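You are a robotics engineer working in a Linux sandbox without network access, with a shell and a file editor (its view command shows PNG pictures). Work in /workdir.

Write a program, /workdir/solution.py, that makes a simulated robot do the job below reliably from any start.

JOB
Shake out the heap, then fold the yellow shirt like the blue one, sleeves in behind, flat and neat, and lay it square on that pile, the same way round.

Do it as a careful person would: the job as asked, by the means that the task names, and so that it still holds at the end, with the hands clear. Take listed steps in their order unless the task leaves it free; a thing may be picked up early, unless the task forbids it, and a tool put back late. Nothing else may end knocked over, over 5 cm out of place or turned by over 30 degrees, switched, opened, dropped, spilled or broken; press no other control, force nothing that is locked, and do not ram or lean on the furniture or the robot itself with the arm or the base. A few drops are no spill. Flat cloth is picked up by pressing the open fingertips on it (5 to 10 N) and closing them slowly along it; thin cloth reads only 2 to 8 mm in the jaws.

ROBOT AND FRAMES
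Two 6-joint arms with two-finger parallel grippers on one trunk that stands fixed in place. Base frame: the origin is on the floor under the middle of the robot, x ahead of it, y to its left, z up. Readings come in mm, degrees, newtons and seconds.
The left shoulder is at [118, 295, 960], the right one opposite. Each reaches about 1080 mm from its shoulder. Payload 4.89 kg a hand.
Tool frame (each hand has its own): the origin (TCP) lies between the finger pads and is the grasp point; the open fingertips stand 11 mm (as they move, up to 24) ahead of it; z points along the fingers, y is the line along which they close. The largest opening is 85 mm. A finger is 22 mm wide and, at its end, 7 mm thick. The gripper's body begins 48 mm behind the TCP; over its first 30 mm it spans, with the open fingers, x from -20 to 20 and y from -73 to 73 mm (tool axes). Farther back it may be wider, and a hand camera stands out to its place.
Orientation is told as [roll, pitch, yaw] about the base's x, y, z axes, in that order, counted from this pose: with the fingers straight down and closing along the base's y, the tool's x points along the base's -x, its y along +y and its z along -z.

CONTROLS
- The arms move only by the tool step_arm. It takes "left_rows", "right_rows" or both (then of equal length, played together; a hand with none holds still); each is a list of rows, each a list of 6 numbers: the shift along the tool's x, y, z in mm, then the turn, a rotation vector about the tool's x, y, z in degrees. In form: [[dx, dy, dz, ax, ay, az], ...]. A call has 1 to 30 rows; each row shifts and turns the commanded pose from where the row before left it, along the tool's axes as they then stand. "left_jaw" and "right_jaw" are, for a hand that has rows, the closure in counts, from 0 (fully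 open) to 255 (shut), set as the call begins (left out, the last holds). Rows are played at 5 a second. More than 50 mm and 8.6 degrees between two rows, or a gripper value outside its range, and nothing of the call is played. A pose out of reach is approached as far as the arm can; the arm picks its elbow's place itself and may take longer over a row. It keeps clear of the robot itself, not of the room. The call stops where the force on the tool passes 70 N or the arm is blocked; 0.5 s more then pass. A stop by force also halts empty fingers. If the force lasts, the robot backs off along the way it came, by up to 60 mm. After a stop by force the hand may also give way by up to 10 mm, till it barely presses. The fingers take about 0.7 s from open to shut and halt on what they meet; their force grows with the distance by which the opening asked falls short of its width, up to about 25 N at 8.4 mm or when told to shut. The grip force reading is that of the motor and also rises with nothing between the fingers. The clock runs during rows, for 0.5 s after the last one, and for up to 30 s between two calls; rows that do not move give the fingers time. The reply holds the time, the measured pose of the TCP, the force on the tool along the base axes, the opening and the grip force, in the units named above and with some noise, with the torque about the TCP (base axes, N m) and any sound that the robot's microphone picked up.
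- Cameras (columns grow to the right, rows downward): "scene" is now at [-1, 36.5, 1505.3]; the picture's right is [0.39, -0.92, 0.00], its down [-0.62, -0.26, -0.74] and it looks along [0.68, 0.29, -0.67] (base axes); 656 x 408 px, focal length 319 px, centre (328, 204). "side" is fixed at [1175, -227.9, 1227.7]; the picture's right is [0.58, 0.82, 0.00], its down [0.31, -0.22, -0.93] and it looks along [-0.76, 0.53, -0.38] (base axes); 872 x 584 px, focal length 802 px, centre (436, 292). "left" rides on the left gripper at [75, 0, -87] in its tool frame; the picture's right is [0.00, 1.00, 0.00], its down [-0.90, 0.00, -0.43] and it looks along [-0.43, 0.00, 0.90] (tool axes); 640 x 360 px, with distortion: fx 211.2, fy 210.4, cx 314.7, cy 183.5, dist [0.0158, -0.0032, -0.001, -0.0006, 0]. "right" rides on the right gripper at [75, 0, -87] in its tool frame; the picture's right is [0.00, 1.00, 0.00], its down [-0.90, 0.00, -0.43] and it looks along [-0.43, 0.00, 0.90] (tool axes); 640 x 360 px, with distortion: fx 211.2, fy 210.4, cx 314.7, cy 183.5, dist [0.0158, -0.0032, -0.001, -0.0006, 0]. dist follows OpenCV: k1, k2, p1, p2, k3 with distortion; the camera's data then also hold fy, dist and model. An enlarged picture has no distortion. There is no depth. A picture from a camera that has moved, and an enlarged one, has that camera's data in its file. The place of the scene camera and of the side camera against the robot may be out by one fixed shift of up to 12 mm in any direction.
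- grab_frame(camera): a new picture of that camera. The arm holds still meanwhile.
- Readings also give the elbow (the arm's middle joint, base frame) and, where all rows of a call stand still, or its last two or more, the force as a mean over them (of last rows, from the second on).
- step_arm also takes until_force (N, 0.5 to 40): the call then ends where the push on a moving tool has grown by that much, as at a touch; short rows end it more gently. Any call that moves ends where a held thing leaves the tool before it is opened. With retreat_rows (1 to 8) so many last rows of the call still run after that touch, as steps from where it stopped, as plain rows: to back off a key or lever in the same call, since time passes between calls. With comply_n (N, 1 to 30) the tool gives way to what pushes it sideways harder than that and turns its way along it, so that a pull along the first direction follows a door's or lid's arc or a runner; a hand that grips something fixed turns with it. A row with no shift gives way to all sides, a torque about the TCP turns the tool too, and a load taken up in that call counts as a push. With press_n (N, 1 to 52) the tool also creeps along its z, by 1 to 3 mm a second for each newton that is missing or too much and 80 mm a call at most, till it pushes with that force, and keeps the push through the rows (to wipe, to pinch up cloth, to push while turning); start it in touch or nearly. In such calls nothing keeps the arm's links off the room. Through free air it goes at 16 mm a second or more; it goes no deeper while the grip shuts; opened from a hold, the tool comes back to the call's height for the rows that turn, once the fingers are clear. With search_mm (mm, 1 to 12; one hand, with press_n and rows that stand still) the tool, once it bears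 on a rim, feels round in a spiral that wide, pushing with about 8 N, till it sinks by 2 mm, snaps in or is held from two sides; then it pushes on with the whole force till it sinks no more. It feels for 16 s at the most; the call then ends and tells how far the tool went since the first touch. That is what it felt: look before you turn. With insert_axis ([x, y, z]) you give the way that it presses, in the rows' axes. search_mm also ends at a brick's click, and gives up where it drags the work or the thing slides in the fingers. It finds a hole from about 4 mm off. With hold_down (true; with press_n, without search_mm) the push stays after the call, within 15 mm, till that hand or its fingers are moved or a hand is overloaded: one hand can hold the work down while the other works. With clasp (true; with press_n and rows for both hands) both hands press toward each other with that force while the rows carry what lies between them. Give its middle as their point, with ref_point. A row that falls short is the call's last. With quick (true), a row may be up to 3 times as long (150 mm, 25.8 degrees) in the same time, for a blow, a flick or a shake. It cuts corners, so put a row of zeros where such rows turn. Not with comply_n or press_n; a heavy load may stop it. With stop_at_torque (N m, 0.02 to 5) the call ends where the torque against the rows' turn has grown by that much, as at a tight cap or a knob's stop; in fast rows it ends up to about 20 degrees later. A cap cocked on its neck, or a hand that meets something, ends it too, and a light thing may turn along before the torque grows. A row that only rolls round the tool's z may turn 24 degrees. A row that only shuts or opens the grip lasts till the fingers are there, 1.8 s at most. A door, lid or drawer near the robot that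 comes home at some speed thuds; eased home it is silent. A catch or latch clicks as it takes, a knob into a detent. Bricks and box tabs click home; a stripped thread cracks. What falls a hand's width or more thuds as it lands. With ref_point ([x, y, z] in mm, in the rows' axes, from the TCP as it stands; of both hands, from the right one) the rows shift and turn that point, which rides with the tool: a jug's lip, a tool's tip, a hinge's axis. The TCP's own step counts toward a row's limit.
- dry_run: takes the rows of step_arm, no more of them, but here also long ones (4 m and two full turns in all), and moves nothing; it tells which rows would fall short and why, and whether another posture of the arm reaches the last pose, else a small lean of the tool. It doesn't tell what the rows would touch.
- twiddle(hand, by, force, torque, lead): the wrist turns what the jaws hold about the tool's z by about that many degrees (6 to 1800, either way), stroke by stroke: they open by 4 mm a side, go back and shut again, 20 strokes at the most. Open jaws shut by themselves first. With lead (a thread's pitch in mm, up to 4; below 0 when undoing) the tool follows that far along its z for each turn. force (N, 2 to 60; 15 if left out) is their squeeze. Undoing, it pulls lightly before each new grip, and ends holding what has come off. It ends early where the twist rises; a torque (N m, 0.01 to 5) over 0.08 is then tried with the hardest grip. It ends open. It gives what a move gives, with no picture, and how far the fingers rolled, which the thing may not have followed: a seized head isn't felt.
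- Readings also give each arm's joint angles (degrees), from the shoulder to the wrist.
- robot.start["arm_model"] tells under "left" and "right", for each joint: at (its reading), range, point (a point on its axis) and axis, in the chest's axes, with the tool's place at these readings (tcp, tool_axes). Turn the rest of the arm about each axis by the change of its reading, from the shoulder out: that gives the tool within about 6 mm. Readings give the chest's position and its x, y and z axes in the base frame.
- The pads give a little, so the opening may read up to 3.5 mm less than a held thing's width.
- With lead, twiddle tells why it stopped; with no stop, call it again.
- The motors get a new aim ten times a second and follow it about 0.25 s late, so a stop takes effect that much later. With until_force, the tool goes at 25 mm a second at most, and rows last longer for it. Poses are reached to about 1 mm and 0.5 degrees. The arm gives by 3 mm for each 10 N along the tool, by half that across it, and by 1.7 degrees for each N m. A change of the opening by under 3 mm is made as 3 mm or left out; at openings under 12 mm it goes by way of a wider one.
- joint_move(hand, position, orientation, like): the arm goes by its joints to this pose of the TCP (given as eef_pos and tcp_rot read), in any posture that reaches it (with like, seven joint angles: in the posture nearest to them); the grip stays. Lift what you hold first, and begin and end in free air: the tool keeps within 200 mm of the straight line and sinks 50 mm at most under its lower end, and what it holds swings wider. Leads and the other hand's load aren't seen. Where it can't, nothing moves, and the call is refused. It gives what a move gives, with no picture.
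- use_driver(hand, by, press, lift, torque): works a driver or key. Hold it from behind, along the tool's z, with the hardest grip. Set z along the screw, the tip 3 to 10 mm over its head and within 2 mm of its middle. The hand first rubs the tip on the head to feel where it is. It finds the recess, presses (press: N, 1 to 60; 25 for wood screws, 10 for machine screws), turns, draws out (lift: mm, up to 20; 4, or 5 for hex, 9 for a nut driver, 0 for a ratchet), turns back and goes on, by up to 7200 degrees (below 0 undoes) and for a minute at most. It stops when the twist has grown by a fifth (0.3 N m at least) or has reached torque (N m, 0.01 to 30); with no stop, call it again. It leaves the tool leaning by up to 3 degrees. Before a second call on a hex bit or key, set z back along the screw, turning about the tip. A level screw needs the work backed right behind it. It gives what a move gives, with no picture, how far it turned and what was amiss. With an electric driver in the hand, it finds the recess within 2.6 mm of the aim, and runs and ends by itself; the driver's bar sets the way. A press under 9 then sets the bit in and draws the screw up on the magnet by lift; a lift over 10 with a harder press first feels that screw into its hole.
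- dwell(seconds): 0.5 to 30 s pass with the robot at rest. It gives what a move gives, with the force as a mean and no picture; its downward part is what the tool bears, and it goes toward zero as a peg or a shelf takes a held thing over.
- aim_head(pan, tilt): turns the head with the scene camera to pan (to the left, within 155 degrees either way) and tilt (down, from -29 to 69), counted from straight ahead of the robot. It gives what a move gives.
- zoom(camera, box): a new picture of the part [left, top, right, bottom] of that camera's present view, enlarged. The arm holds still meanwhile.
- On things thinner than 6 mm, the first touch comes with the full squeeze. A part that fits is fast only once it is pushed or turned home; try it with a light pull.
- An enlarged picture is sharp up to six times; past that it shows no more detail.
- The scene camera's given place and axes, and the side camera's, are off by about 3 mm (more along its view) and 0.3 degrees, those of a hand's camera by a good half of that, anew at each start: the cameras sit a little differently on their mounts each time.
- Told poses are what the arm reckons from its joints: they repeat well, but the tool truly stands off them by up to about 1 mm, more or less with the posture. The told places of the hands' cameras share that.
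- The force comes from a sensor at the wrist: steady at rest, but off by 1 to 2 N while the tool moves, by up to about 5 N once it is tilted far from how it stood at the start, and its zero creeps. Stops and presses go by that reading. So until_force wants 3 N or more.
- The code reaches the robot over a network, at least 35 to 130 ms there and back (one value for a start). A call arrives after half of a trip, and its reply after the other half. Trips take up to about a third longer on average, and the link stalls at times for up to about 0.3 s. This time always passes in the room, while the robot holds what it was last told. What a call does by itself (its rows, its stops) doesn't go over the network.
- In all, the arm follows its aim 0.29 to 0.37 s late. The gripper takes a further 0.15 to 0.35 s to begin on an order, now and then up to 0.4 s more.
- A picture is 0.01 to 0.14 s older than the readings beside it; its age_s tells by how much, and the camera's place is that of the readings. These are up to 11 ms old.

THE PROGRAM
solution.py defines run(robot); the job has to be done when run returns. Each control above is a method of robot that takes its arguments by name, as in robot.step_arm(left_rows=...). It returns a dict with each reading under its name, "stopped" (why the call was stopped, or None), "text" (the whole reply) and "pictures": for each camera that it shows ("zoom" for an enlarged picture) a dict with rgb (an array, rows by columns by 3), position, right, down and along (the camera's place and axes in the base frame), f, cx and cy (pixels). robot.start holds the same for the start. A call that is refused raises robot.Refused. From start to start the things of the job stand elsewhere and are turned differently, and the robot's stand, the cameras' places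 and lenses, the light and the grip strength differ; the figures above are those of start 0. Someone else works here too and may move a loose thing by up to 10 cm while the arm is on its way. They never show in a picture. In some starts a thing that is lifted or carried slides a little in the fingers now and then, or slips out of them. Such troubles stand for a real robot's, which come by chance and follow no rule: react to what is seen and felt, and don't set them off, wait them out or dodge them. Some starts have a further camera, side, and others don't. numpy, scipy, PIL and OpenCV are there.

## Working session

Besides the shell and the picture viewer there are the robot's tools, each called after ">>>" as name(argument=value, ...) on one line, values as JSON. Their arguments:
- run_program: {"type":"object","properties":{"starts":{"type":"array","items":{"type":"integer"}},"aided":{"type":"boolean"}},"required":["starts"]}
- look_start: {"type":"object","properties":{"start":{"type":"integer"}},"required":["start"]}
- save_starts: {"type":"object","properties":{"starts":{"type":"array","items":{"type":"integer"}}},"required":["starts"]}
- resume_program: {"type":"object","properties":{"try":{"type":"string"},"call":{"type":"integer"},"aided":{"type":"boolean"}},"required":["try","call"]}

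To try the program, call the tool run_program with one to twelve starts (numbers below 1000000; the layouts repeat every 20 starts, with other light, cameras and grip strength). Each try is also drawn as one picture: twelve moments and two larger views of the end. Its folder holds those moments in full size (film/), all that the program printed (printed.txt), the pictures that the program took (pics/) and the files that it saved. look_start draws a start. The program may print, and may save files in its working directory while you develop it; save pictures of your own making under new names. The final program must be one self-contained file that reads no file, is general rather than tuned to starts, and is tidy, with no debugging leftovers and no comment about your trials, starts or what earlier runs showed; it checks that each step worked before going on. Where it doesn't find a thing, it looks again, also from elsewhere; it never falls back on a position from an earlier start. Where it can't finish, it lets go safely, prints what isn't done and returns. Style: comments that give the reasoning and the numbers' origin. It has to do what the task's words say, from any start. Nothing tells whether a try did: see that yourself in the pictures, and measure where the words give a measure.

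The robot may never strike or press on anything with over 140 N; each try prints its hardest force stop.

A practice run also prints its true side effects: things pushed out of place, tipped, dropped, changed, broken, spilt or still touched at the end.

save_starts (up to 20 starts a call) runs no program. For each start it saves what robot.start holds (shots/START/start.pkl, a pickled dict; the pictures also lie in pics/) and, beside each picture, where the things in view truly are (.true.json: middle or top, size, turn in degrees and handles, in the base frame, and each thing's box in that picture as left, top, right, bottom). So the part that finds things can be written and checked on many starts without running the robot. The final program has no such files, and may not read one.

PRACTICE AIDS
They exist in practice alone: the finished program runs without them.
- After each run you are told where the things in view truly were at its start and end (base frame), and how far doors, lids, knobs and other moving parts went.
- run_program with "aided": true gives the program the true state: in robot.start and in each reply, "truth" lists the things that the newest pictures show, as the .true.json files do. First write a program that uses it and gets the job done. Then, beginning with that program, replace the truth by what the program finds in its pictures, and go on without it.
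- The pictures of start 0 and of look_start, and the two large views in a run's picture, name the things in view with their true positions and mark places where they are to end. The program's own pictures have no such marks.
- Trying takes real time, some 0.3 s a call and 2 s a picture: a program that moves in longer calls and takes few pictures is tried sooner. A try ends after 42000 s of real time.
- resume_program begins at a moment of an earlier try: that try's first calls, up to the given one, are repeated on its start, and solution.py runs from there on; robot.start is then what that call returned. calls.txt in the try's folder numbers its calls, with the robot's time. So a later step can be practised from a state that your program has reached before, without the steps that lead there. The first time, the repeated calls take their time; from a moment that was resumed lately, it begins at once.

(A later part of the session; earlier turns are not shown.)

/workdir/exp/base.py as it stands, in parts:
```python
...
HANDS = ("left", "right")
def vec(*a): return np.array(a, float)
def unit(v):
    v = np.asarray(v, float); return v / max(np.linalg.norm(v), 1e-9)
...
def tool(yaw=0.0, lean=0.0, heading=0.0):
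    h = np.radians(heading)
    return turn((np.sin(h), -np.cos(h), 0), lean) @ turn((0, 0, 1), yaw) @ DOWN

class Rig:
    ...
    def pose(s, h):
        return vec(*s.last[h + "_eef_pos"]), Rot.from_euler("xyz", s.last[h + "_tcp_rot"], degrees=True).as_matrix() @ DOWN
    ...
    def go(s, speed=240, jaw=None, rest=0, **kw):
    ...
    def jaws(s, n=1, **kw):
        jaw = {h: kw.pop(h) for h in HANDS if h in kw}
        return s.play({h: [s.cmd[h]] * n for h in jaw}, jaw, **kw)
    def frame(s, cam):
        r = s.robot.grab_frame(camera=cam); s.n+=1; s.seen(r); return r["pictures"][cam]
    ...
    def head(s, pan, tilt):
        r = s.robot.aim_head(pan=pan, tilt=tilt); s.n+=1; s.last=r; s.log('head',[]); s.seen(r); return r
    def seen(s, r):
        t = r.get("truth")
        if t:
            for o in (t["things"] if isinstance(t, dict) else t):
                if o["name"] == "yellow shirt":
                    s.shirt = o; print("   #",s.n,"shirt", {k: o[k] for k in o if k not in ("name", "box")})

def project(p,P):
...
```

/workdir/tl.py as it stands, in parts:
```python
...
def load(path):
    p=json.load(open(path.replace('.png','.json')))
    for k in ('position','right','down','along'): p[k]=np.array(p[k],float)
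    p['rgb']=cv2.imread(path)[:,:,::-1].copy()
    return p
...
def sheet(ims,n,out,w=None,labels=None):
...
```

View /workdir/v/a.jpg

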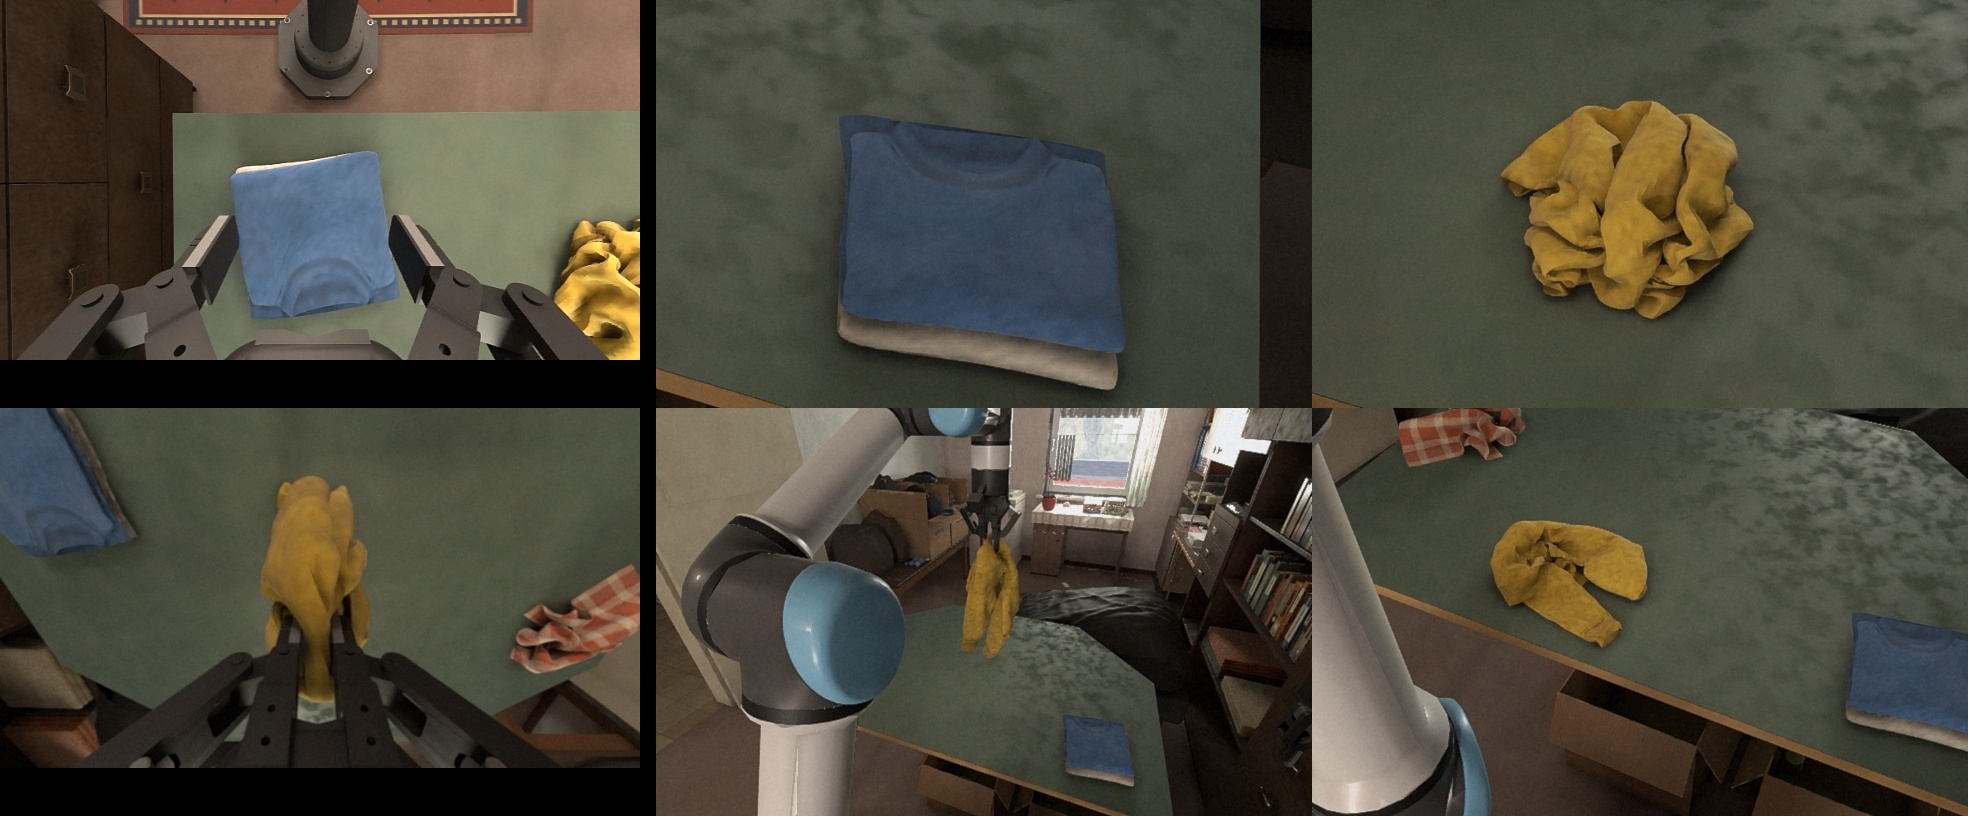

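```bash
cd /workdir
python3 -c "
from tl import *
for i in range(20):
  out=[]
  for c in ('scene','left','right'):
    p=load(f'shots/{i}/pics/000_{c}.png'); t=json.load(open(f'shots/{i}/pics/000_{c}.true.json'))['things']
    for o in t:
      if o['name']=='yellow shirt':
        l,tp,r,b=o['box']; im=cv2.GaussianBlur(p['rgb'],(0,0),1)[max(tp,0):b,max(l,0):r]; h=cv2.cvtColor(im,cv2.COLOR_RGB2HSV_FULL).reshape(-1,3).astype(float); h[:,0]*=360/256
        m=(h[:,1]>100)&(h[:,0]<70)&(h[:,0]>25)
        if m.sum()>30: out.append(c[0]+' H%s S%s V%s'%tuple(np.percentile(h[m][:,k],[5,50,95]).astype(int) for k in range(3)))
  print(i,*out)
ims=[]
for i in (0,2,5,8,11,16):
  for c in ('scene','right','side'):
    im=cv2.imread(f'shots/{i}/pics/000_{c}.png'); h=cv2.cvtColor(cv2.GaussianBlur(im,(0,0),1).astype(np.float32)/255,cv2.COLOR_BGR2HSV)
    m=(h[...,0]>35)&(h[...,0]<62)&(h[...,1]>.5)&(h[...,2]>.15); im[m]=(255,0,255); ims.append(cv2.resize(im,(500,310)))
sheet(ims,3,'v/a.jpg')
"
```

```text
0 s H[37 39 42] S[120 176 194] V[ 83 135 164] l H[36 39 42] S[121 184 199] V[ 70 142 180] r H[37 43 54] S[121 165 196] V[123 241 255]
1 s H[33 36 39] S[120 182 197] V[ 94 150 188] l H[33 37 39] S[113 177 190] V[ 36 160 203] r H[35 37 39] S[123 178 196] V[103 198 248]
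2 s H[40 42 46] S[115 171 186] V[105 145 182] l H[36 39 40] S[122 180 195] V[ 80 177 222] r H[39 42 47] S[119 168 191] V[125 208 252]
3 s H[35 40 45] S[115 172 188] V[123 183 218] l H[33 39 43] S[113 176 197] V[ 54 176 221] r H[36 40 46] S[121 174 196] V[120 238 255]
4 s H[35 39 43] S[113 174 189] V[121 198 234] l H[32 37 40] S[106 173 192] V[ 22 203 247] r H[35 39 43] S[119 176 197] V[104 223 252]
5 s H[36 39 43] S[117 169 186] V[141 217 247] l H[37 39 42] S[123 171 190] V[109 211 249] r H[36 39 42] S[123 170 193] V[124 205 237]
6 s H[39 42 46] S[114 162 181] V[111 186 228] l H[39 42 44] S[111 158 177] V[ 65 158 213] r H[40 45 49] S[121 156 185] V[ 84 190 219]
7 s H[36 39 42] S[117 171 186] V[113 186 219] l H[30 37 40] S[110 167 185] V[ 54 207 251] r H[35 39 45] S[120 165 194] V[118 240 255]
8 s H[40 42 47] S[114 164 183] V[158 222 253] l H[37 40 45] S[121 173 190] V[107 194 228] r H[36 43 56] S[112 161 193] V[147 248 255]
9 s H[40 43 46] S[114 159 175] V[123 173 202] l H[37 40 42] S[118 168 184] V[ 79 162 190] r H[40 42 45] S[110 152 169] V[100 222 251]
10 s H[39 42 45] S[116 163 179] V[142 215 251] l H[39 42 43] S[110 158 181] V[ 63 162 217] r H[39 43 47] S[121 160 187] V[105 210 235]
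11 s H[36 39 42] S[113 161 179] V[ 80 132 169] l H[36 39 42] S[113 161 188] V[ 66 125 168] r H[35 40 46] S[110 147 180] V[101 166 218]
12 s H[37 39 42] S[122 171 184] V[122 178 208] l H[37 39 40] S[127 175 188] V[115 190 220] r H[39 42 47] S[124 163 187] V[132 230 255]
13 s H[40 42 45] S[117 161 180] V[ 88 149 187] l H[36 37 39] S[119 175 193] V[ 72 163 209] r H[39 40 43] S[125 164 190] V[ 91 189 239]
14 s H[39 42 49] S[112 156 178] V[145 206 252] l H[37 40 43] S[122 165 186] V[ 99 209 249] r H[39 42 46] S[116 158 178] V[ 97 191 227]
15 s H[35 37 39] S[119 173 193] V[103 162 199] l H[29 37 39] S[109 173 190] V[ 21 167 201] r H[37 40 43] S[122 168 194] V[ 99 183 217]
16 s H[36 37 39] S[120 178 192] V[128 196 225] l H[37 39 40] S[125 174 188] V[123 213 244] r H[36 40 42] S[128 167 194] V[102 204 224]
17 s H[37 39 43] S[121 173 187] V[123 195 235] l H[39 40 42] S[126 172 185] V[ 91 163 190] r H[36 39 40] S[128 176 201] V[105 205 249]
18 s H[37 40 45] S[112 154 180] V[137 211 243] l H[29 43 56] S[106 142 170] V[ 51 235 255] r H[36 40 43] S[122 166 194] V[103 229 254]
19 s H[39 40 45] S[114 166 181] V[114 168 214] l H[39 42 43] S[124 168 178] V[129 189 228] r H[43 46 49] S[118 161 177] V[ 99 189 228]
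```

View /workdir/v/a.jpg

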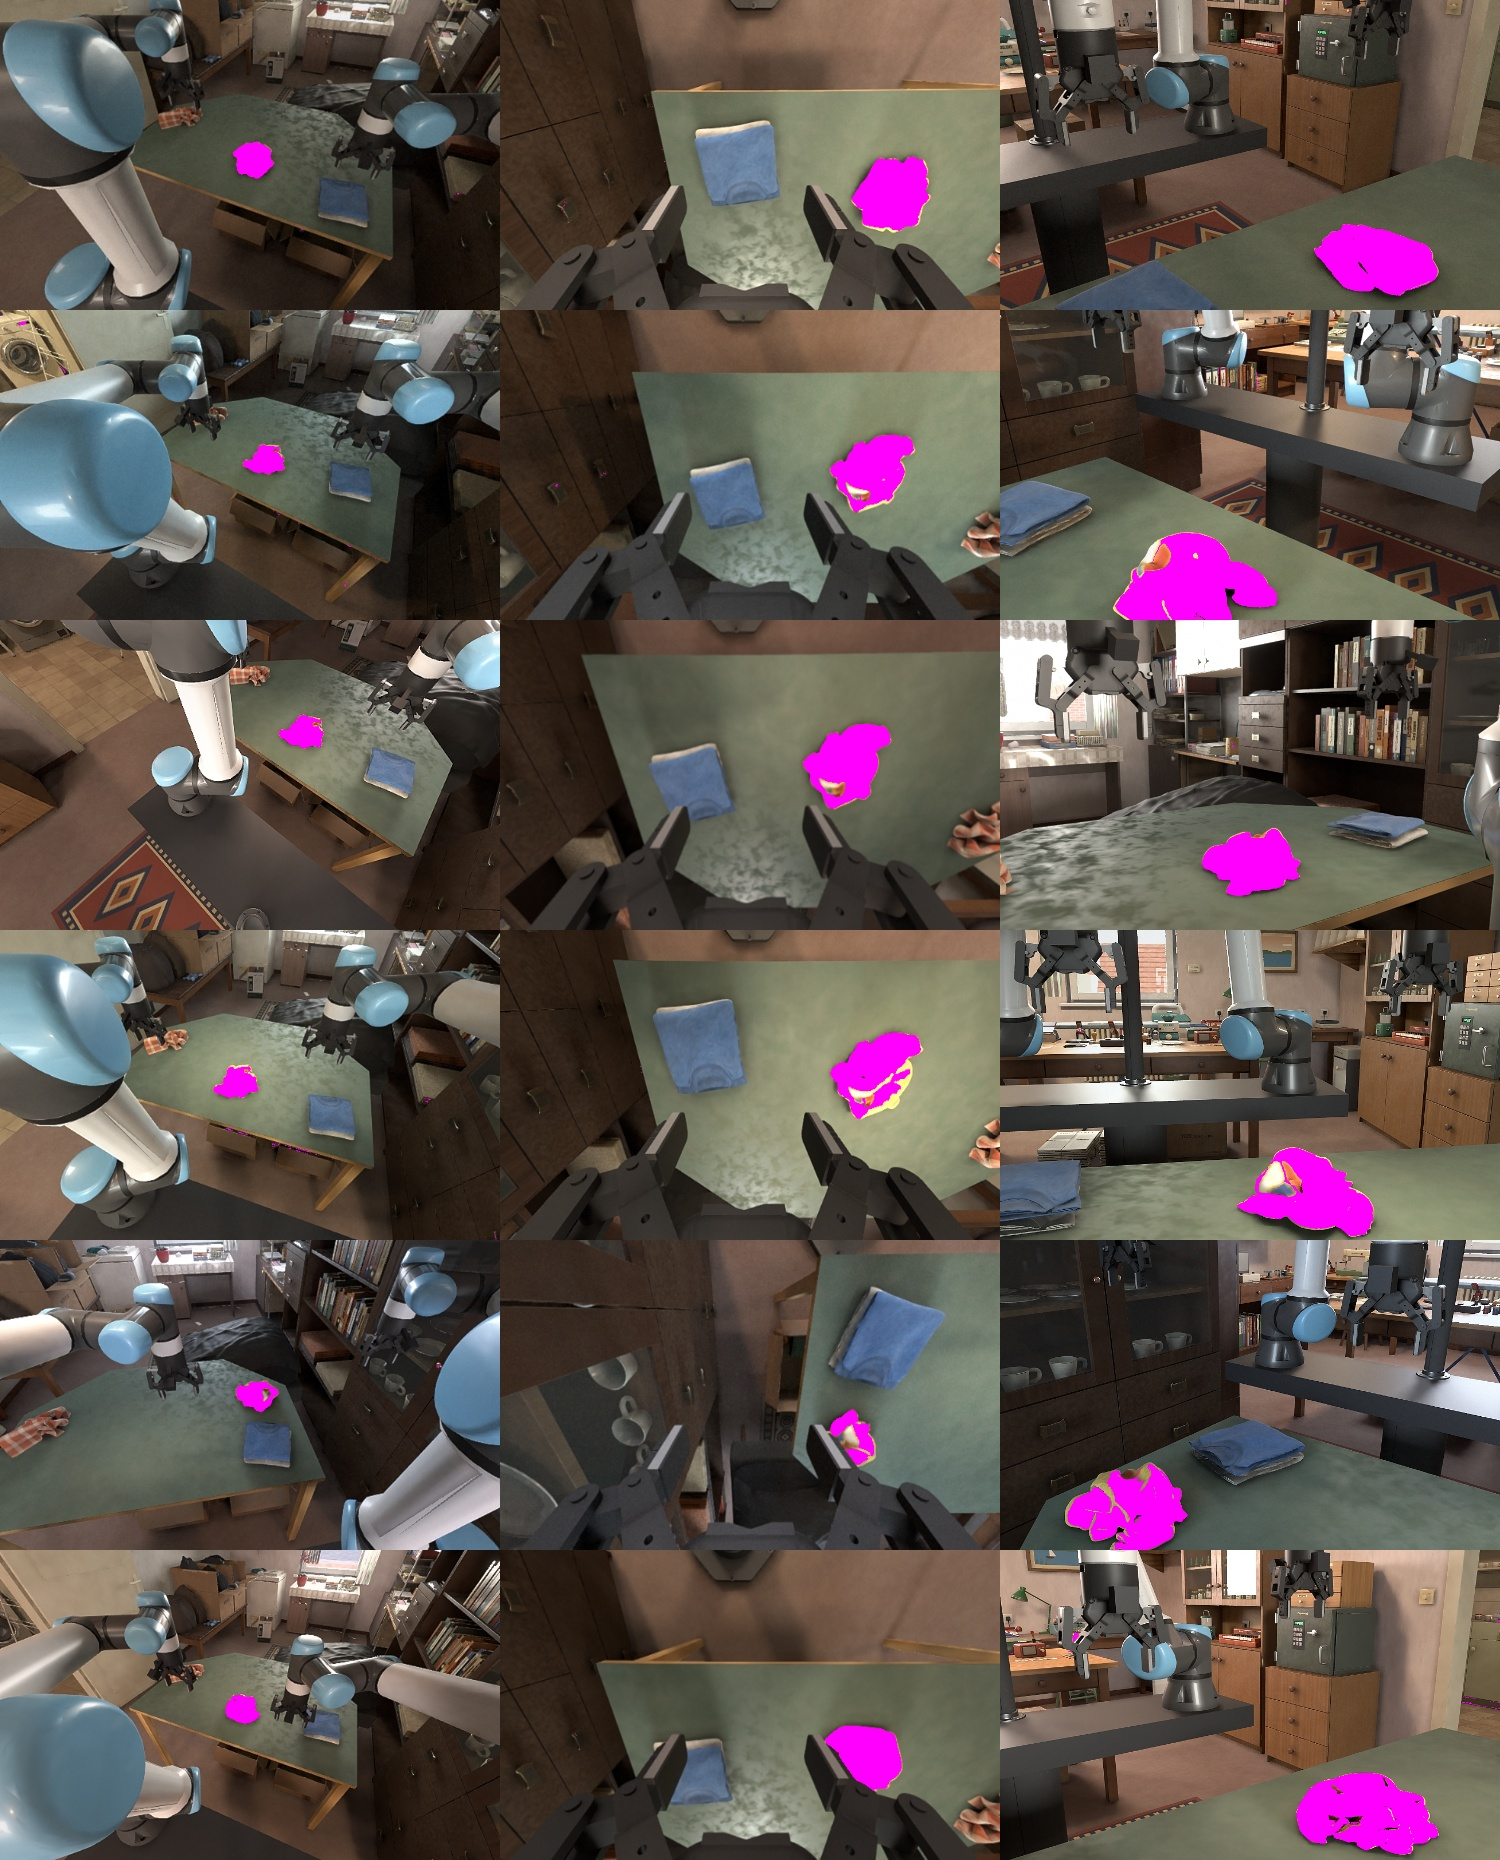

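```bash
cd /workdir && cat >> exp/base.py <<'EOF'

SIDE={'left':1,'right':-1}
def other(h): return 'left' if h=='right' else 'right'
def ik(h,p,R):
    s=SIDE[h]; z=R[:,2]; P=vec(*p)-242*z-vec(60,420*s,960)
    phi=np.arctan2(P[1],P[0])+s*np.arcsin(134/np.hypot(P[0],P[1]))
    e=vec(np.cos(phi),np.sin(phi),0); n=vec(-e[1],e[0],0)
    a=unit(np.cross(z,n)); W=P-100*a
    D=np.hypot(W@e,W[2])
    return dict(D=round(D),phi=round(np.degrees(phi)),Wz=round(W[2]+960),w2=round(np.degrees(np.arccos(z@n))),w3=round(np.degrees(np.arctan2(a@R[:,1],-a@R[:,0]))),a=round(np.degrees(np.arctan2(a[2],a@e))))
def hsv(p,sig=1.0):
    return cv2.cvtColor(cv2.GaussianBlur(np.ascontiguousarray(p['rgb']).astype(np.float32)/255,(0,0),sig),cv2.COLOR_RGB2HSV)
def yellow(p):
    h=hsv(p); return (h[...,0]>33)&(h[...,0]<62)&(h[...,1]>.48)&(h[...,2]>.08)
def inside(p,mask,P,outside=False):
    uv=np.round(project(p,P)).astype(int); H,W=mask.shape
    ok=(uv[...,0]>=0)&(uv[...,0]<W)&(uv[...,1]>=0)&(uv[...,1]<H)
    return np.where(ok,mask[uv[...,1].clip(0,H-1),uv[...,0].clip(0,W-1)],outside)
def plane_points(p,z,s=3):
    from scipy import ndimage
    X,Y=np.meshgrid(np.arange(330,1200,s),np.arange(-400,950,s),indexing='ij'); P=np.stack([X,Y,X*0+z],-1).astype(float)
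    m=ndimage.binary_opening(inside(p,yellow(p),P),iterations=1); l,n=ndimage.label(m)
    if n==0: return np.zeros((0,3))
    return P[ndimage.binary_fill_holes(l==1+np.argmax(np.bincount(l.ravel())[1:]))]
def hull_tip(pics,top):
    from scipy import ndimage
    a=np.arange(-170,171,5.); P=np.stack(np.meshgrid(a+top[0],a+top[1],np.arange(max(top[2]-640,790),top[2]-60,5.),indexing='ij'),-1)
    m=np.ones(P.shape[:3],bool)
    for i,p in enumerate(pics):
        m[m]=inside(p,cv2.dilate(yellow(p).astype(np.uint8),np.ones((7,7) if i==0 else (3,3)))>0,P[m],outside=(P[m][:,2]>p['position'][2]) if i else False)
    l,n=ndimage.label(m,np.ones((3,3,3)))
    if n==0: return None
    Q=P[l==1+np.argmax(np.bincount(l.ravel())[1:])]
    z=Q[:,2].min(); low=Q[Q[:,2]<z+6].mean(0); near=Q[np.linalg.norm(Q-low,axis=1)<45]
    return vec(*near.mean(0)[:2],z)
def box_round(p,P,pad=0):
    uv=project(p,P); H,W=p['rgb'].shape[:2]; lo=uv.min(0)-pad; hi=uv.max(0)+pad
    return (max(lo[0],0),max(lo[1],0),min(hi[0],W),min(hi[1],H))
EOF
python3 - <<'EOF'
exec(open('/workdir/exp/base.py').read())
def aim(hd,lean): return tool(hd,lean,hd)
print(ik('left',(570.7,508.7,1086.3),tool()), ik('right',(640,-60,900),tool(0,-25,0)))
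for tag,h,p,R in [('hang','left',(620,20,1450),aim(-45,50)),('hang','left',(620,20,1500),aim(-45,55)),('look','right',(480,-120,1100),aim(45,90)),('look','right',(480,-120,1000),aim(45,90)),('grasp','right',(620,20,980),aim(45,90)),
 ('look','right',(500,-150,1000),aim(55,80)),('grasp','right',(620,20,980),aim(55,80)),
 ('stretch','left',(620,250,1250),aim(-80,45)),('stretch','right',(620,-250,1250),aim(80,45)),
 ('lay','left',(900,620,760),aim(-60,35)),('lay','right',(900,140,760),aim(60,35)),('lay','left',(500,620,1000),aim(-60,35)),('lay','right',(500,140,1000),aim(60,35))]:
    print(tag,h,p,ik(h,p,R))
EOF
```

```text
{'D': 544, 'phi': 25, 'Wz': 1328, 'w2': 90, 'w3': 25, 'a': 0} {'D': 698, 'phi': 18, 'Wz': 1160, 'w2': 83, 'w3': 16, 'a': -24}
hang left (620, 20, 1450) {'D': 710, 'phi': -17, 'Wz': 1533, 'w2': 111, 'w3': 19, 'a': 46}
hang left (620, 20, 1500) {'D': 729, 'phi': -16, 'Wz': 1561, 'w2': 113, 'w3': 18, 'a': 51}
look right (480, -120, 1100) {'D': 249, 'phi': -1, 'Wz': 1000, 'w2': 44, 'w3': 0, 'a': 90}
look right (480, -120, 1000) {'D': 253, 'phi': -1, 'Wz': 900, 'w2': 44, 'w3': 0, 'a': 90}
grasp right (620, 20, 980) {'D': 460, 'phi': 18, 'Wz': 880, 'w2': 63, 'w3': 0, 'a': 90}
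look right (500, -150, 1000) {'D': 242, 'phi': -12, 'Wz': 951, 'w2': 25, 'w3': -22, 'a': 66}
grasp right (620, 20, 980) {'D': 449, 'phi': 14, 'Wz': 925, 'w2': 50, 'w3': -9, 'a': 77}
stretch left (620, 250, 1250) {'D': 625, 'phi': 14, 'Wz': 1429, 'w2': 135, 'w3': 96, 'a': -4}
stretch right (620, -250, 1250) {'D': 625, 'phi': -14, 'Wz': 1429, 'w2': 45, 'w3': -96, 'a': -4}
lay left (900, 620, 760) {'D': 724, 'phi': 32, 'Wz': 960, 'w2': 125, 'w3': 92, 'a': -1}
lay right (900, 140, 760) {'D': 791, 'phi': 21, 'Wz': 910, 'w2': 69, 'w3': -34, 'a': 29}
lay left (500, 620, 1000) {'D': 462, 'phi': 57, 'Wz': 1228, 'w2': 121, 'w3': 122, 'a': -17}
lay right (500, 140, 1000) {'D': 510, 'phi': 36, 'Wz': 1144, 'w2': 77, 'w3': -20, 'a': 33}
```

```bash
cd /workdir && cat > exp/e2.py <<'EOF'

def aim(hd,lean): return tool(hd,lean,hd)
C=vec(680,190,1470)
HANG={'left':aim(-35,55),'right':aim(55,70)}
REACH={'left':aim(-35,85),'right':aim(60,85)}
NAMES=['H0','H1','S0','S1']
def nearest(g,h):
    d=np.linalg.norm(np.array(g.shirt['own_corners'])-g.pose(h)[0],axis=1); return int(np.argmin(d)),d.round()
def look_pose(f,z): 
    R=REACH[f]; p=C-200*R[:,2]; p[2]=z; return p,R
def hang_pic(g,base):
    return g.zoom('scene',box_round(base,[C+vec(0,150,0),C+vec(0,-150,0),C+vec(-80,150,-620),C+vec(-80,-150,-620)]))
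def regrasp(g,h,base,want=None):
    f=other(h); R=REACH[f]; top=g.cmd[h][0]
    pics=[hang_pic(g,base),g.frame(f)]
    oc=np.array(g.shirt['own_corners']); true=oc[np.argmin(oc[:,2]) if want is None else want]
    tip=hull_tip(pics,top); print('TIP1',tip,true)
    if want is not None or tip is None or abs(tip[2]-true[2])>60: tip=true
    g.go(**{f:(tip+vec(0,0,25)-90*R[:,2],R)},speed=450)
    pics.append(g.frame(f))
    oc=np.array(g.shirt['own_corners']); true=oc[np.argmin(oc[:,2]) if want is None else want]
    tip=hull_tip([pics[0],pics[2]],top); print('TIP2',tip,true)
    if want is not None or tip is None or abs(tip[2]-true[2])>60: tip=true
    g.go(**{f:(tip+vec(0,0,25)+8*R[:,2],R)})
    g.jaws(**{f:255})
    return np.linalg.norm(g.cmd[h][0]-g.cmd[f][0])
def spread(L,z=1250,x=680,y=190):
    return dict(left=(vec(x,y+L/2,z),aim(-60,45)),right=(vec(x,y-L/2,z),aim(60,45)))
def swap(g,h,L):
    s=SIDE[h]; mid=(g.cmd['left'][0]+g.cmd['right'][0])/2; end=spread(L)
    w={}
    for k in HANDS:
        sg=1 if k==h else -1; R0=g.cmd[k][1]; rv=Rot.from_matrix(R0.T@end[k][1]).as_rotvec()
        w[k]=[(mid+(vec(680,190,1250)-mid)*t+sg*.47*L*vec(0,s*np.sin(t*np.pi/2),np.cos(t*np.pi/2)),R0@Rot.from_rotvec(rv*t).as_matrix()) for t in (.5,)]+[end[k]]
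    g.go(**w,speed=400)
def rehang(g,h):
    f=other(h); g.jaws(**{f:0})
    p,R=g.cmd[f]
    g.go(**{h:[(C+(g.cmd[h][0]-C)*.5,HANG[h]),(C,HANG[h])],f:[(p-100*R[:,2],R),look_pose(f,1060)]},speed=400,rest=3)
def run(robot):
    print('WALL',time.time()-T0)
    if 1500<time.time()-T0<86400: return
    g = Rig(robot); g.seen(robot.start)
    c=vec(*g.shirt['centre']); h='left' if c[1]>0 else 'right'; f=other(h)
    g.head(15,35); base=g.frame('scene')
    g.go(**{h:[((c[0],c[1],930),tool()),((c[0],c[1],825),None)],f:((480,300*SIDE[f],1100),tool())},speed=500,jaw={h:130})
    g.go(**{h:((c[0],c[1],745),None)},speed=25,until_force=3)
    g.jaws(**{h:255})
    g.go(**{h:[((c[0],c[1],1150),None),(C,HANG[h])],f:[g.cmd[f],look_pose(f,1150)]},speed=450,rest=3)
    L=regrasp(g,h,base); swap(g,h,max(L,220)); g.frame('scene'); print('HELD',L,nearest(g,'left'),nearest(g,'right'))
    h,f=f,h; rehang(g,h)
    L=regrasp(g,h,base); swap(g,h,L)
    B=box_round(base,[(680,520,1280),(680,-140,1280),(620,520,800),(620,-140,800)])
    g.zoom('scene',B); print('HELD',L,nearest(g,'left'),nearest(g,'right'))
    k={a:nearest(g,a)[0] for a in HANDS}
    if min(k.values())<2 and max(k.values())>=2:
        h=max(k,key=k.get); rehang(g,h)
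        L=regrasp(g,h,base,want=5-k[h]); swap(g,h,L)
        g.zoom('scene',B); print('HELD',L,nearest(g,'left'),nearest(g,'right'))
    if 6000<time.time()-T0<86400: return
    g.go(**spread(L+80),speed=25,until_force=3)
    L=np.linalg.norm(g.cmd['left'][0]-g.cmd['right'][0])-15
    g.zoom('scene',B)
    way=[(900,370,1200),(900,370,1080),(750,370,900),(590,370,765)]
    g.go(**{a:[(vec(x,y+SIDE[a]*L/2,z),aim(-60*SIDE[a],45)) for x,y,z in way] for a in HANDS},speed=400)
    g.jaws(left=0,right=0)
    g.go(left=[(g.cmd['left'][0]+vec(0,50,120),None),((450,750,1100),tool())],right=[(g.cmd['right'][0]+vec(0,-50,120),None),((450,-250,1100),tool())],speed=600)
    g.zoom('scene',box_round(base,[(480,700,730),(480,50,730),(1050,700,730),(1050,50,730)]))
EOF
cat > mk.sh <<'EOF'
#!/bin/bash
( cat "$@"; echo "T0=$(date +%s)" ) > /workdir/solution.py
EOF
chmod +x mk.sh; ./mk.sh exp/base.py exp/e2.py
cat > mock.py <<'EOF'
"""Kinematics-only stand-in: checks row limits and reach, counts robot seconds."""
import pickle, json, copy, sys, numpy as np
from scipy.spatial.transform import Rotation as Rot
B={}; exec(open('/workdir/exp/base.py').read(),B)
class Mock:
    class Refused(Exception): pass
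    def __init__(s,i):
        s.start=pickle.load(open(f'/workdir/shots/{i}/start.pkl','rb')); s.start['truth']=json.load(open(f'/workdir/shots/{i}/pics/000_scene.true.json'))['things']
        s.r=dict(s.start); s.p={h:(np.array(s.r[h+'_eef_pos']),Rot.from_euler('xyz',s.r[h+'_tcp_rot'],degrees=True).as_matrix()@B['DOWN']) for h in B['HANDS']}
    def step_arm(s,**k):
        s.r=dict(s.r); q=3 if k.get('quick') else 1
        for h in B['HANDS']:
            rows=k.get(h+'_rows')
            if rows is None: continue
            n=len(rows); assert 1<=n<=30; p,R=s.p[h]; bad=None
            for r in rows:
                assert np.linalg.norm(r[:3])<=50*q and np.linalg.norm(r[3:])<=8.6*q,r
                p=p+R@r[:3]; R=R@Rot.from_rotvec(r[3:],degrees=True).as_matrix(); j=B['ik'](h,p,R)
                if j['D']>808 or j['D']<230 or not 25<j['w2']<155 or abs(j['w3'])>170 or j['Wz']<830: bad=(p.round(),j)
            if bad: print('!!!! REACH',h,*bad)
            s.p[h]=(p,R); s.r[h+'_eef_pos']=p.round(1).tolist(); s.r[h+'_tcp_rot']=Rot.from_matrix(R@B['DOWN']).as_euler('xyz',degrees=True).round(1).tolist()
            if h+'_jaw' in k: s.r[h+'_gripper_width']=max(4,85*(1-k[h+'_jaw']/255))
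        s.r['clock']+=n*.2+.6
        return s.r
    def grab_frame(s,camera): return s.r
    def zoom(s,camera,box): print('box',box); return dict(s.r,pictures={'zoom':s.r['pictures'][camera]})
    def aim_head(s,pan,tilt): return s.r
    def dwell(s,seconds): return s.r
if __name__=='__main__':
    import solution; solution.run(Mock(int(sys.argv[1])))
EOF
python3 mock.py 0 | grep -v shirt | cut -c1-130; python3 mock.py 11 | grep '!!!'
```

```text
WALL 1.271592617034912
#1 head t=0.0 real=0 stop=None
#3 step {'left': 130} {'quick': True} t=1.6 real=0 stop=None | l [749.0, 329.0, 825.0] [-0.0, 0.0, -0.0] F[0.0, 0.0, 0.0] w41.6666
#4 step  {'until_force': 3} t=5.4 real=0 stop=None | l [749.0, 329.0, 745.0] [-0.0, 0.0, -0.0] F[0.0, 0.0, 0.0] w41.66666666666667
#5 step {'left': 255}  t=6.2 real=0 stop=None | l [749.0, 329.0, 745.0] [-0.0, 0.0, -0.0] F[0.0, 0.0, 0.0] w4 g0.0
#6 step  {'quick': True} t=9.4 real=0 stop=None | l [680.0, 190.0, 1470.0] [-0.0, -55.0, -35.0] F[0.0, 0.0, 0.0] w4 g0.0 | r [580.
box [313, 0, 501, 247]
TIP1 [691.08163265 266.32653061 830.        ] [662. 290. 732.]
!!!! REACH right [617. 212. 765.] {'D': 644, 'phi': 31, 'Wz': 686, 'w2': 62, 'w3': -3, 'a': 84}
#9 step  {'quick': True} t=11.0 real=0 stop=None | r [617.2, 212.4, 764.8] [0.0, -85.0, 60.0] F[0.0, 0.0, 0.0] w85.3 g0.1
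TIP2 [691.08163265 266.32653061 830.        ] [662. 290. 732.]
!!!! REACH right [666. 297. 756.] {'D': 736, 'phi': 35, 'Wz': 678, 'w2': 65, 'w3': -2, 'a': 85}
#11 step   t=12.2 real=0 stop=None | r [666.0, 296.9, 756.3] [0.0, -85.0, 60.0] F[0.0, 0.0, 0.0] w85.3 g0.1
!!!! REACH right [666. 297. 756.] {'D': 736, 'phi': 35, 'Wz': 678, 'w2': 65, 'w3': -2, 'a': 85}
#12 step {'right': 255}  t=13.0 real=0 stop=None | r [666.0, 296.9, 756.3] [0.0, -85.0, 60.0] F[0.0, 0.0, 0.0] w4 g0.1
!!!! REACH right [670. 169. 830.] {'D': 608, 'phi': 26, 'Wz': 789, 'w2': 57, 'w3': -9, 'a': 74}
#13 step  {'quick': True} t=15.6 real=0 stop=None | l [680.0, 550.9, 1250.0] [0.0, -45.0, -60.0] F[0.0, 0.0, 0.0] w4 g0.0 | r [680
HELD 721.7951153490861 (2, array([580., 552., 532., 590.])) (0, array([694., 741., 769., 708.]))
#15 step {'left': 0}  t=16.4 real=0 stop=None | l [680.0, 550.9, 1250.0] [0.0, -45.0, -60.0] F[0.0, 0.0, 0.0] w85.0 g0.0
!!!! REACH left [ 517.  304. 1060.] {'D': 199, 'phi': 36, 'Wz': 985, 'w2': 160, 'w3': 14, 'a': 75}
#16 step  {'quick': True} t=19.4 real=0 stop=None | l [516.8, 304.3, 1060.0] [-0.0, -85.0, -35.0] F[0.0, 0.0, 0.0] w85.0 g0.0 | r 
box [313, 0, 501, 247]
TIP1 [681.39739663 333.84379786 830.        ] [662. 290. 732.]
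!!!! REACH left [589. 341. 765.] {'D': 394, 'phi': 34, 'Wz': 689, 'w2': 158, 'w3': 13, 'a': 76}
#19 step  {'quick': True} t=20.8 real=0 stop=None | l [588.6, 341.4, 764.8] [-0.0, -85.0, -35.0] F[0.0, 0.0, 0.0] w85.0 g0.0
TIP2 [681.39739663 333.84379786 830.        ] [662. 290. 732.]
!!!! REACH left [669. 285. 756.] {'D': 468, 'phi': 20, 'Wz': 679, 'w2': 144, 'w3': 7, 'a': 81}
#21 step   t=22.0 real=0 stop=None | l [668.5, 285.4, 756.3] [-0.0, -85.0, -35.0] F[0.0, 0.0, 0.0] w85.0 g0.0
!!!! REACH left [669. 285. 756.] {'D': 468, 'phi': 20, 'Wz': 679, 'w2': 144, 'w3': 7, 'a': 81}
#22 step {'left': 255}  t=22.8 real=0 stop=None | l [668.5, 285.4, 756.3] [-0.0, -85.0, -35.0] F[0.0, 0.0, 0.0] w4 g0.0
!!!! REACH left [675. 411. 896.] {'D': 369, 'phi': 35, 'Wz': 929, 'w2': 157, 'w3': 61, 'a': 29}
#23 step  {'quick': True} t=25.2 real=0 stop=None | l [680.0, 550.1, 1250.0] [-0.0, -45.0, -60.0] F[0.0, 0.0, 0.0] w4 g0.0 | r [68
box [253, 43, 572, 275]
HELD 720.1402811727462 (2, array([580., 552., 532., 589.])) (0, array([693., 740., 768., 707.]))
#25 step {'right': 0}  t=26.0 real=0 stop=None | r [680.0, -170.1, 1250.0] [0.0, -45.0, 60.0] F[0.0, 0.0, 0.0] w85.0 g0.1
#26 step  {'quick': True} t=28.8 real=0 stop=None | l [680.0, 190.0, 1470.0] [0.0, -55.0, -35.0] F[0.0, 0.0, 0.0] w4 g0.0 | r [580
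box [313, 0, 501, 247]
TIP1 [691.08163265 266.32653061 830.        ] [812. 296. 735.]
!!!! REACH right [767. 218. 768.] {'D': 754, 'phi': 26, 'Wz': 689, 'w2': 56, 'w3': -3, 'a': 84}
#29 step  {'quick': True} t=30.4 real=0 stop=None | r [767.2, 218.4, 767.8] [0.0, -85.0, 60.0] F[0.0, 0.0, 0.0] w85.0 g0.1
TIP2 [691.08163265 266.32653061 830.        ] [812. 296. 735.]
!!!! REACH right [816. 303. 759.] {'D': 844, 'phi': 30, 'Wz': 681, 'w2': 60, 'w3': -3, 'a': 84}
#31 step   t=31.6 real=0 stop=None | r [816.0, 302.9, 759.3] [0.0, -85.0, 60.0] F[0.0, 0.0, 0.0] w85.0 g0.1
!!!! REACH right [816. 303. 759.] {'D': 844, 'phi': 30, 'Wz': 681, 'w2': 60, 'w3': -3, 'a': 84}
#32 step {'right': 255}  t=32.4 real=0 stop=None | r [816.0, 302.9, 759.3] [0.0, -85.0, 60.0] F[0.0, 0.0, 0.0] w4 g0.1
!!!! REACH right [775. 172. 831.] {'D': 692, 'phi': 22, 'Wz': 790, 'w2': 53, 'w3': -10, 'a': 74}
#33 step  {'quick': True} t=35.0 real=0 stop=None | l [680.0, 556.2, 1250.0] [0.0, -45.0, -60.0] F[0.0, 0.0, 0.0] w4 g0.0 | r [680
box [253, 43, 572, 275]
HELD 732.345042159611 (2, array([583., 554., 534., 592.])) (0, array([697., 744., 773., 711.]))
#35 step  {'until_force': 3} t=37.2 real=0 stop=None | l [680.0, 596.2, 1250.0] [0.0, -45.0, -60.0] F[0.0, 0.0, 0.0] w4 g0.0 | r [
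box [253, 43, 572, 275]
!!!! REACH left [ 900.  769. 1080.] {'D': 854, 'phi': 42, 'Wz': 1271, 'w2': 134, 'w3': 107, 'a': -12}
#37 step  {'quick': True} t=40.2 real=0 stop=None | l [590.0, 768.7, 765.0] [0.0, -45.0, -60.0] F[0.0, 0.0, 0.0] w4 g0.0 | r [590.
#38 step {'left': 0, 'right': 0}  t=41.0 real=0 stop=None | l [590.0, 768.7, 765.0] [0.0, -45.0, -60.0] F[0.0, 0.0, 0.0] w85.0 g0.
#39 step  {'quick': True} t=42.8 real=0 stop=None | l [450.0, 750.0, 1100.0] [0.0, 0.0, 0.0] F[0.0, 0.0, 0.0] w85.0 g0.0 | r [450.
box [199, 148, 431, 307]
!!!! REACH left [ 517.  304. 1150.] {'D': 228, 'phi': 36, 'Wz': 1075, 'w2': 160, 'w3': 14, 'a': 75}
!!!! REACH left [821. -43. 766.] {'D': 683, 'phi': -18, 'Wz': 687, 'w2': 107, 'w3': 2, 'a': 85}
!!!! REACH left [901. -99. 757.] {'D': 779, 'phi': -20, 'Wz': 679, 'w2': 105, 'w3': 1, 'a': 85}
!!!! REACH left [901. -99. 757.] {'D': 779, 'phi': -20, 'Wz': 679, 'w2': 105, 'w3': 1, 'a': 85}
!!!! REACH left [806. 177. 848.] {'D': 542, 'phi': 5, 'Wz': 824, 'w2': 134, 'w3': 18, 'a': 67}
!!!! REACH right [ 849. -172.  766.] {'D': 689, 'phi': -8, 'Wz': 690, 'w2': 22, 'w3': -12, 'a': 77}
!!!! REACH right [898. -87. 757.] {'D': 752, 'phi': -1, 'Wz': 680, 'w2': 30, 'w3': -9, 'a': 80}
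!!!! REACH right [898. -87. 757.] {'D': 752, 'phi': -1, 'Wz': 680, 'w2': 30, 'w3': -9, 'a': 80}
!!!! REACH right [ 843. -106.  811.] {'D': 649, 'phi': -2, 'Wz': 768, 'w2': 30, 'w3': -21, 'a': 66}
!!!! REACH left [ 850.  800. 1020.] {'D': 815, 'phi': 46, 'Wz': 1217, 'w2': 133, 'w3': 112, 'a': -15}
```

```bash
cd /workdir && sed -i "s/^C=vec(680,190,1470)/C=vec(720,130,1470)/; s/^REACH=.*/REACH={'left':aim(-25,85),'right':aim(55,85)}/; s/^HANG=.*/HANG={'left':aim(-30,60),'right':aim(45,70)}/; s/z=1250,x=680,y=190/z=1250,x=700,y=130/; s/vec(680,190,1250)/vec(700,130,1250)/; s/\[(680,520,1280),(680,-140,1280),(620,520,800),(620,-140,800)\]/[(700,460,1280),(700,-200,1280),(640,460,800),(640,-200,800)]/" exp/e2.py && ./mk.sh exp/base.py exp/e2.py && python3 mock.py 0 | grep '!!!' | grep -v "Wz': [67]"
```

```text
!!!! REACH right [682. 112. 847.] {'D': 569, 'phi': 22, 'Wz': 814, 'w2': 57, 'w3': -10, 'a': 72}
!!!! REACH right [775. 115. 848.] {'D': 648, 'phi': 19, 'Wz': 816, 'w2': 54, 'w3': -11, 'a': 71}
!!!! REACH left [ 900.  771. 1080.] {'D': 856, 'phi': 42, 'Wz': 1272, 'w2': 134, 'w3': 107, 'a': -12}
```

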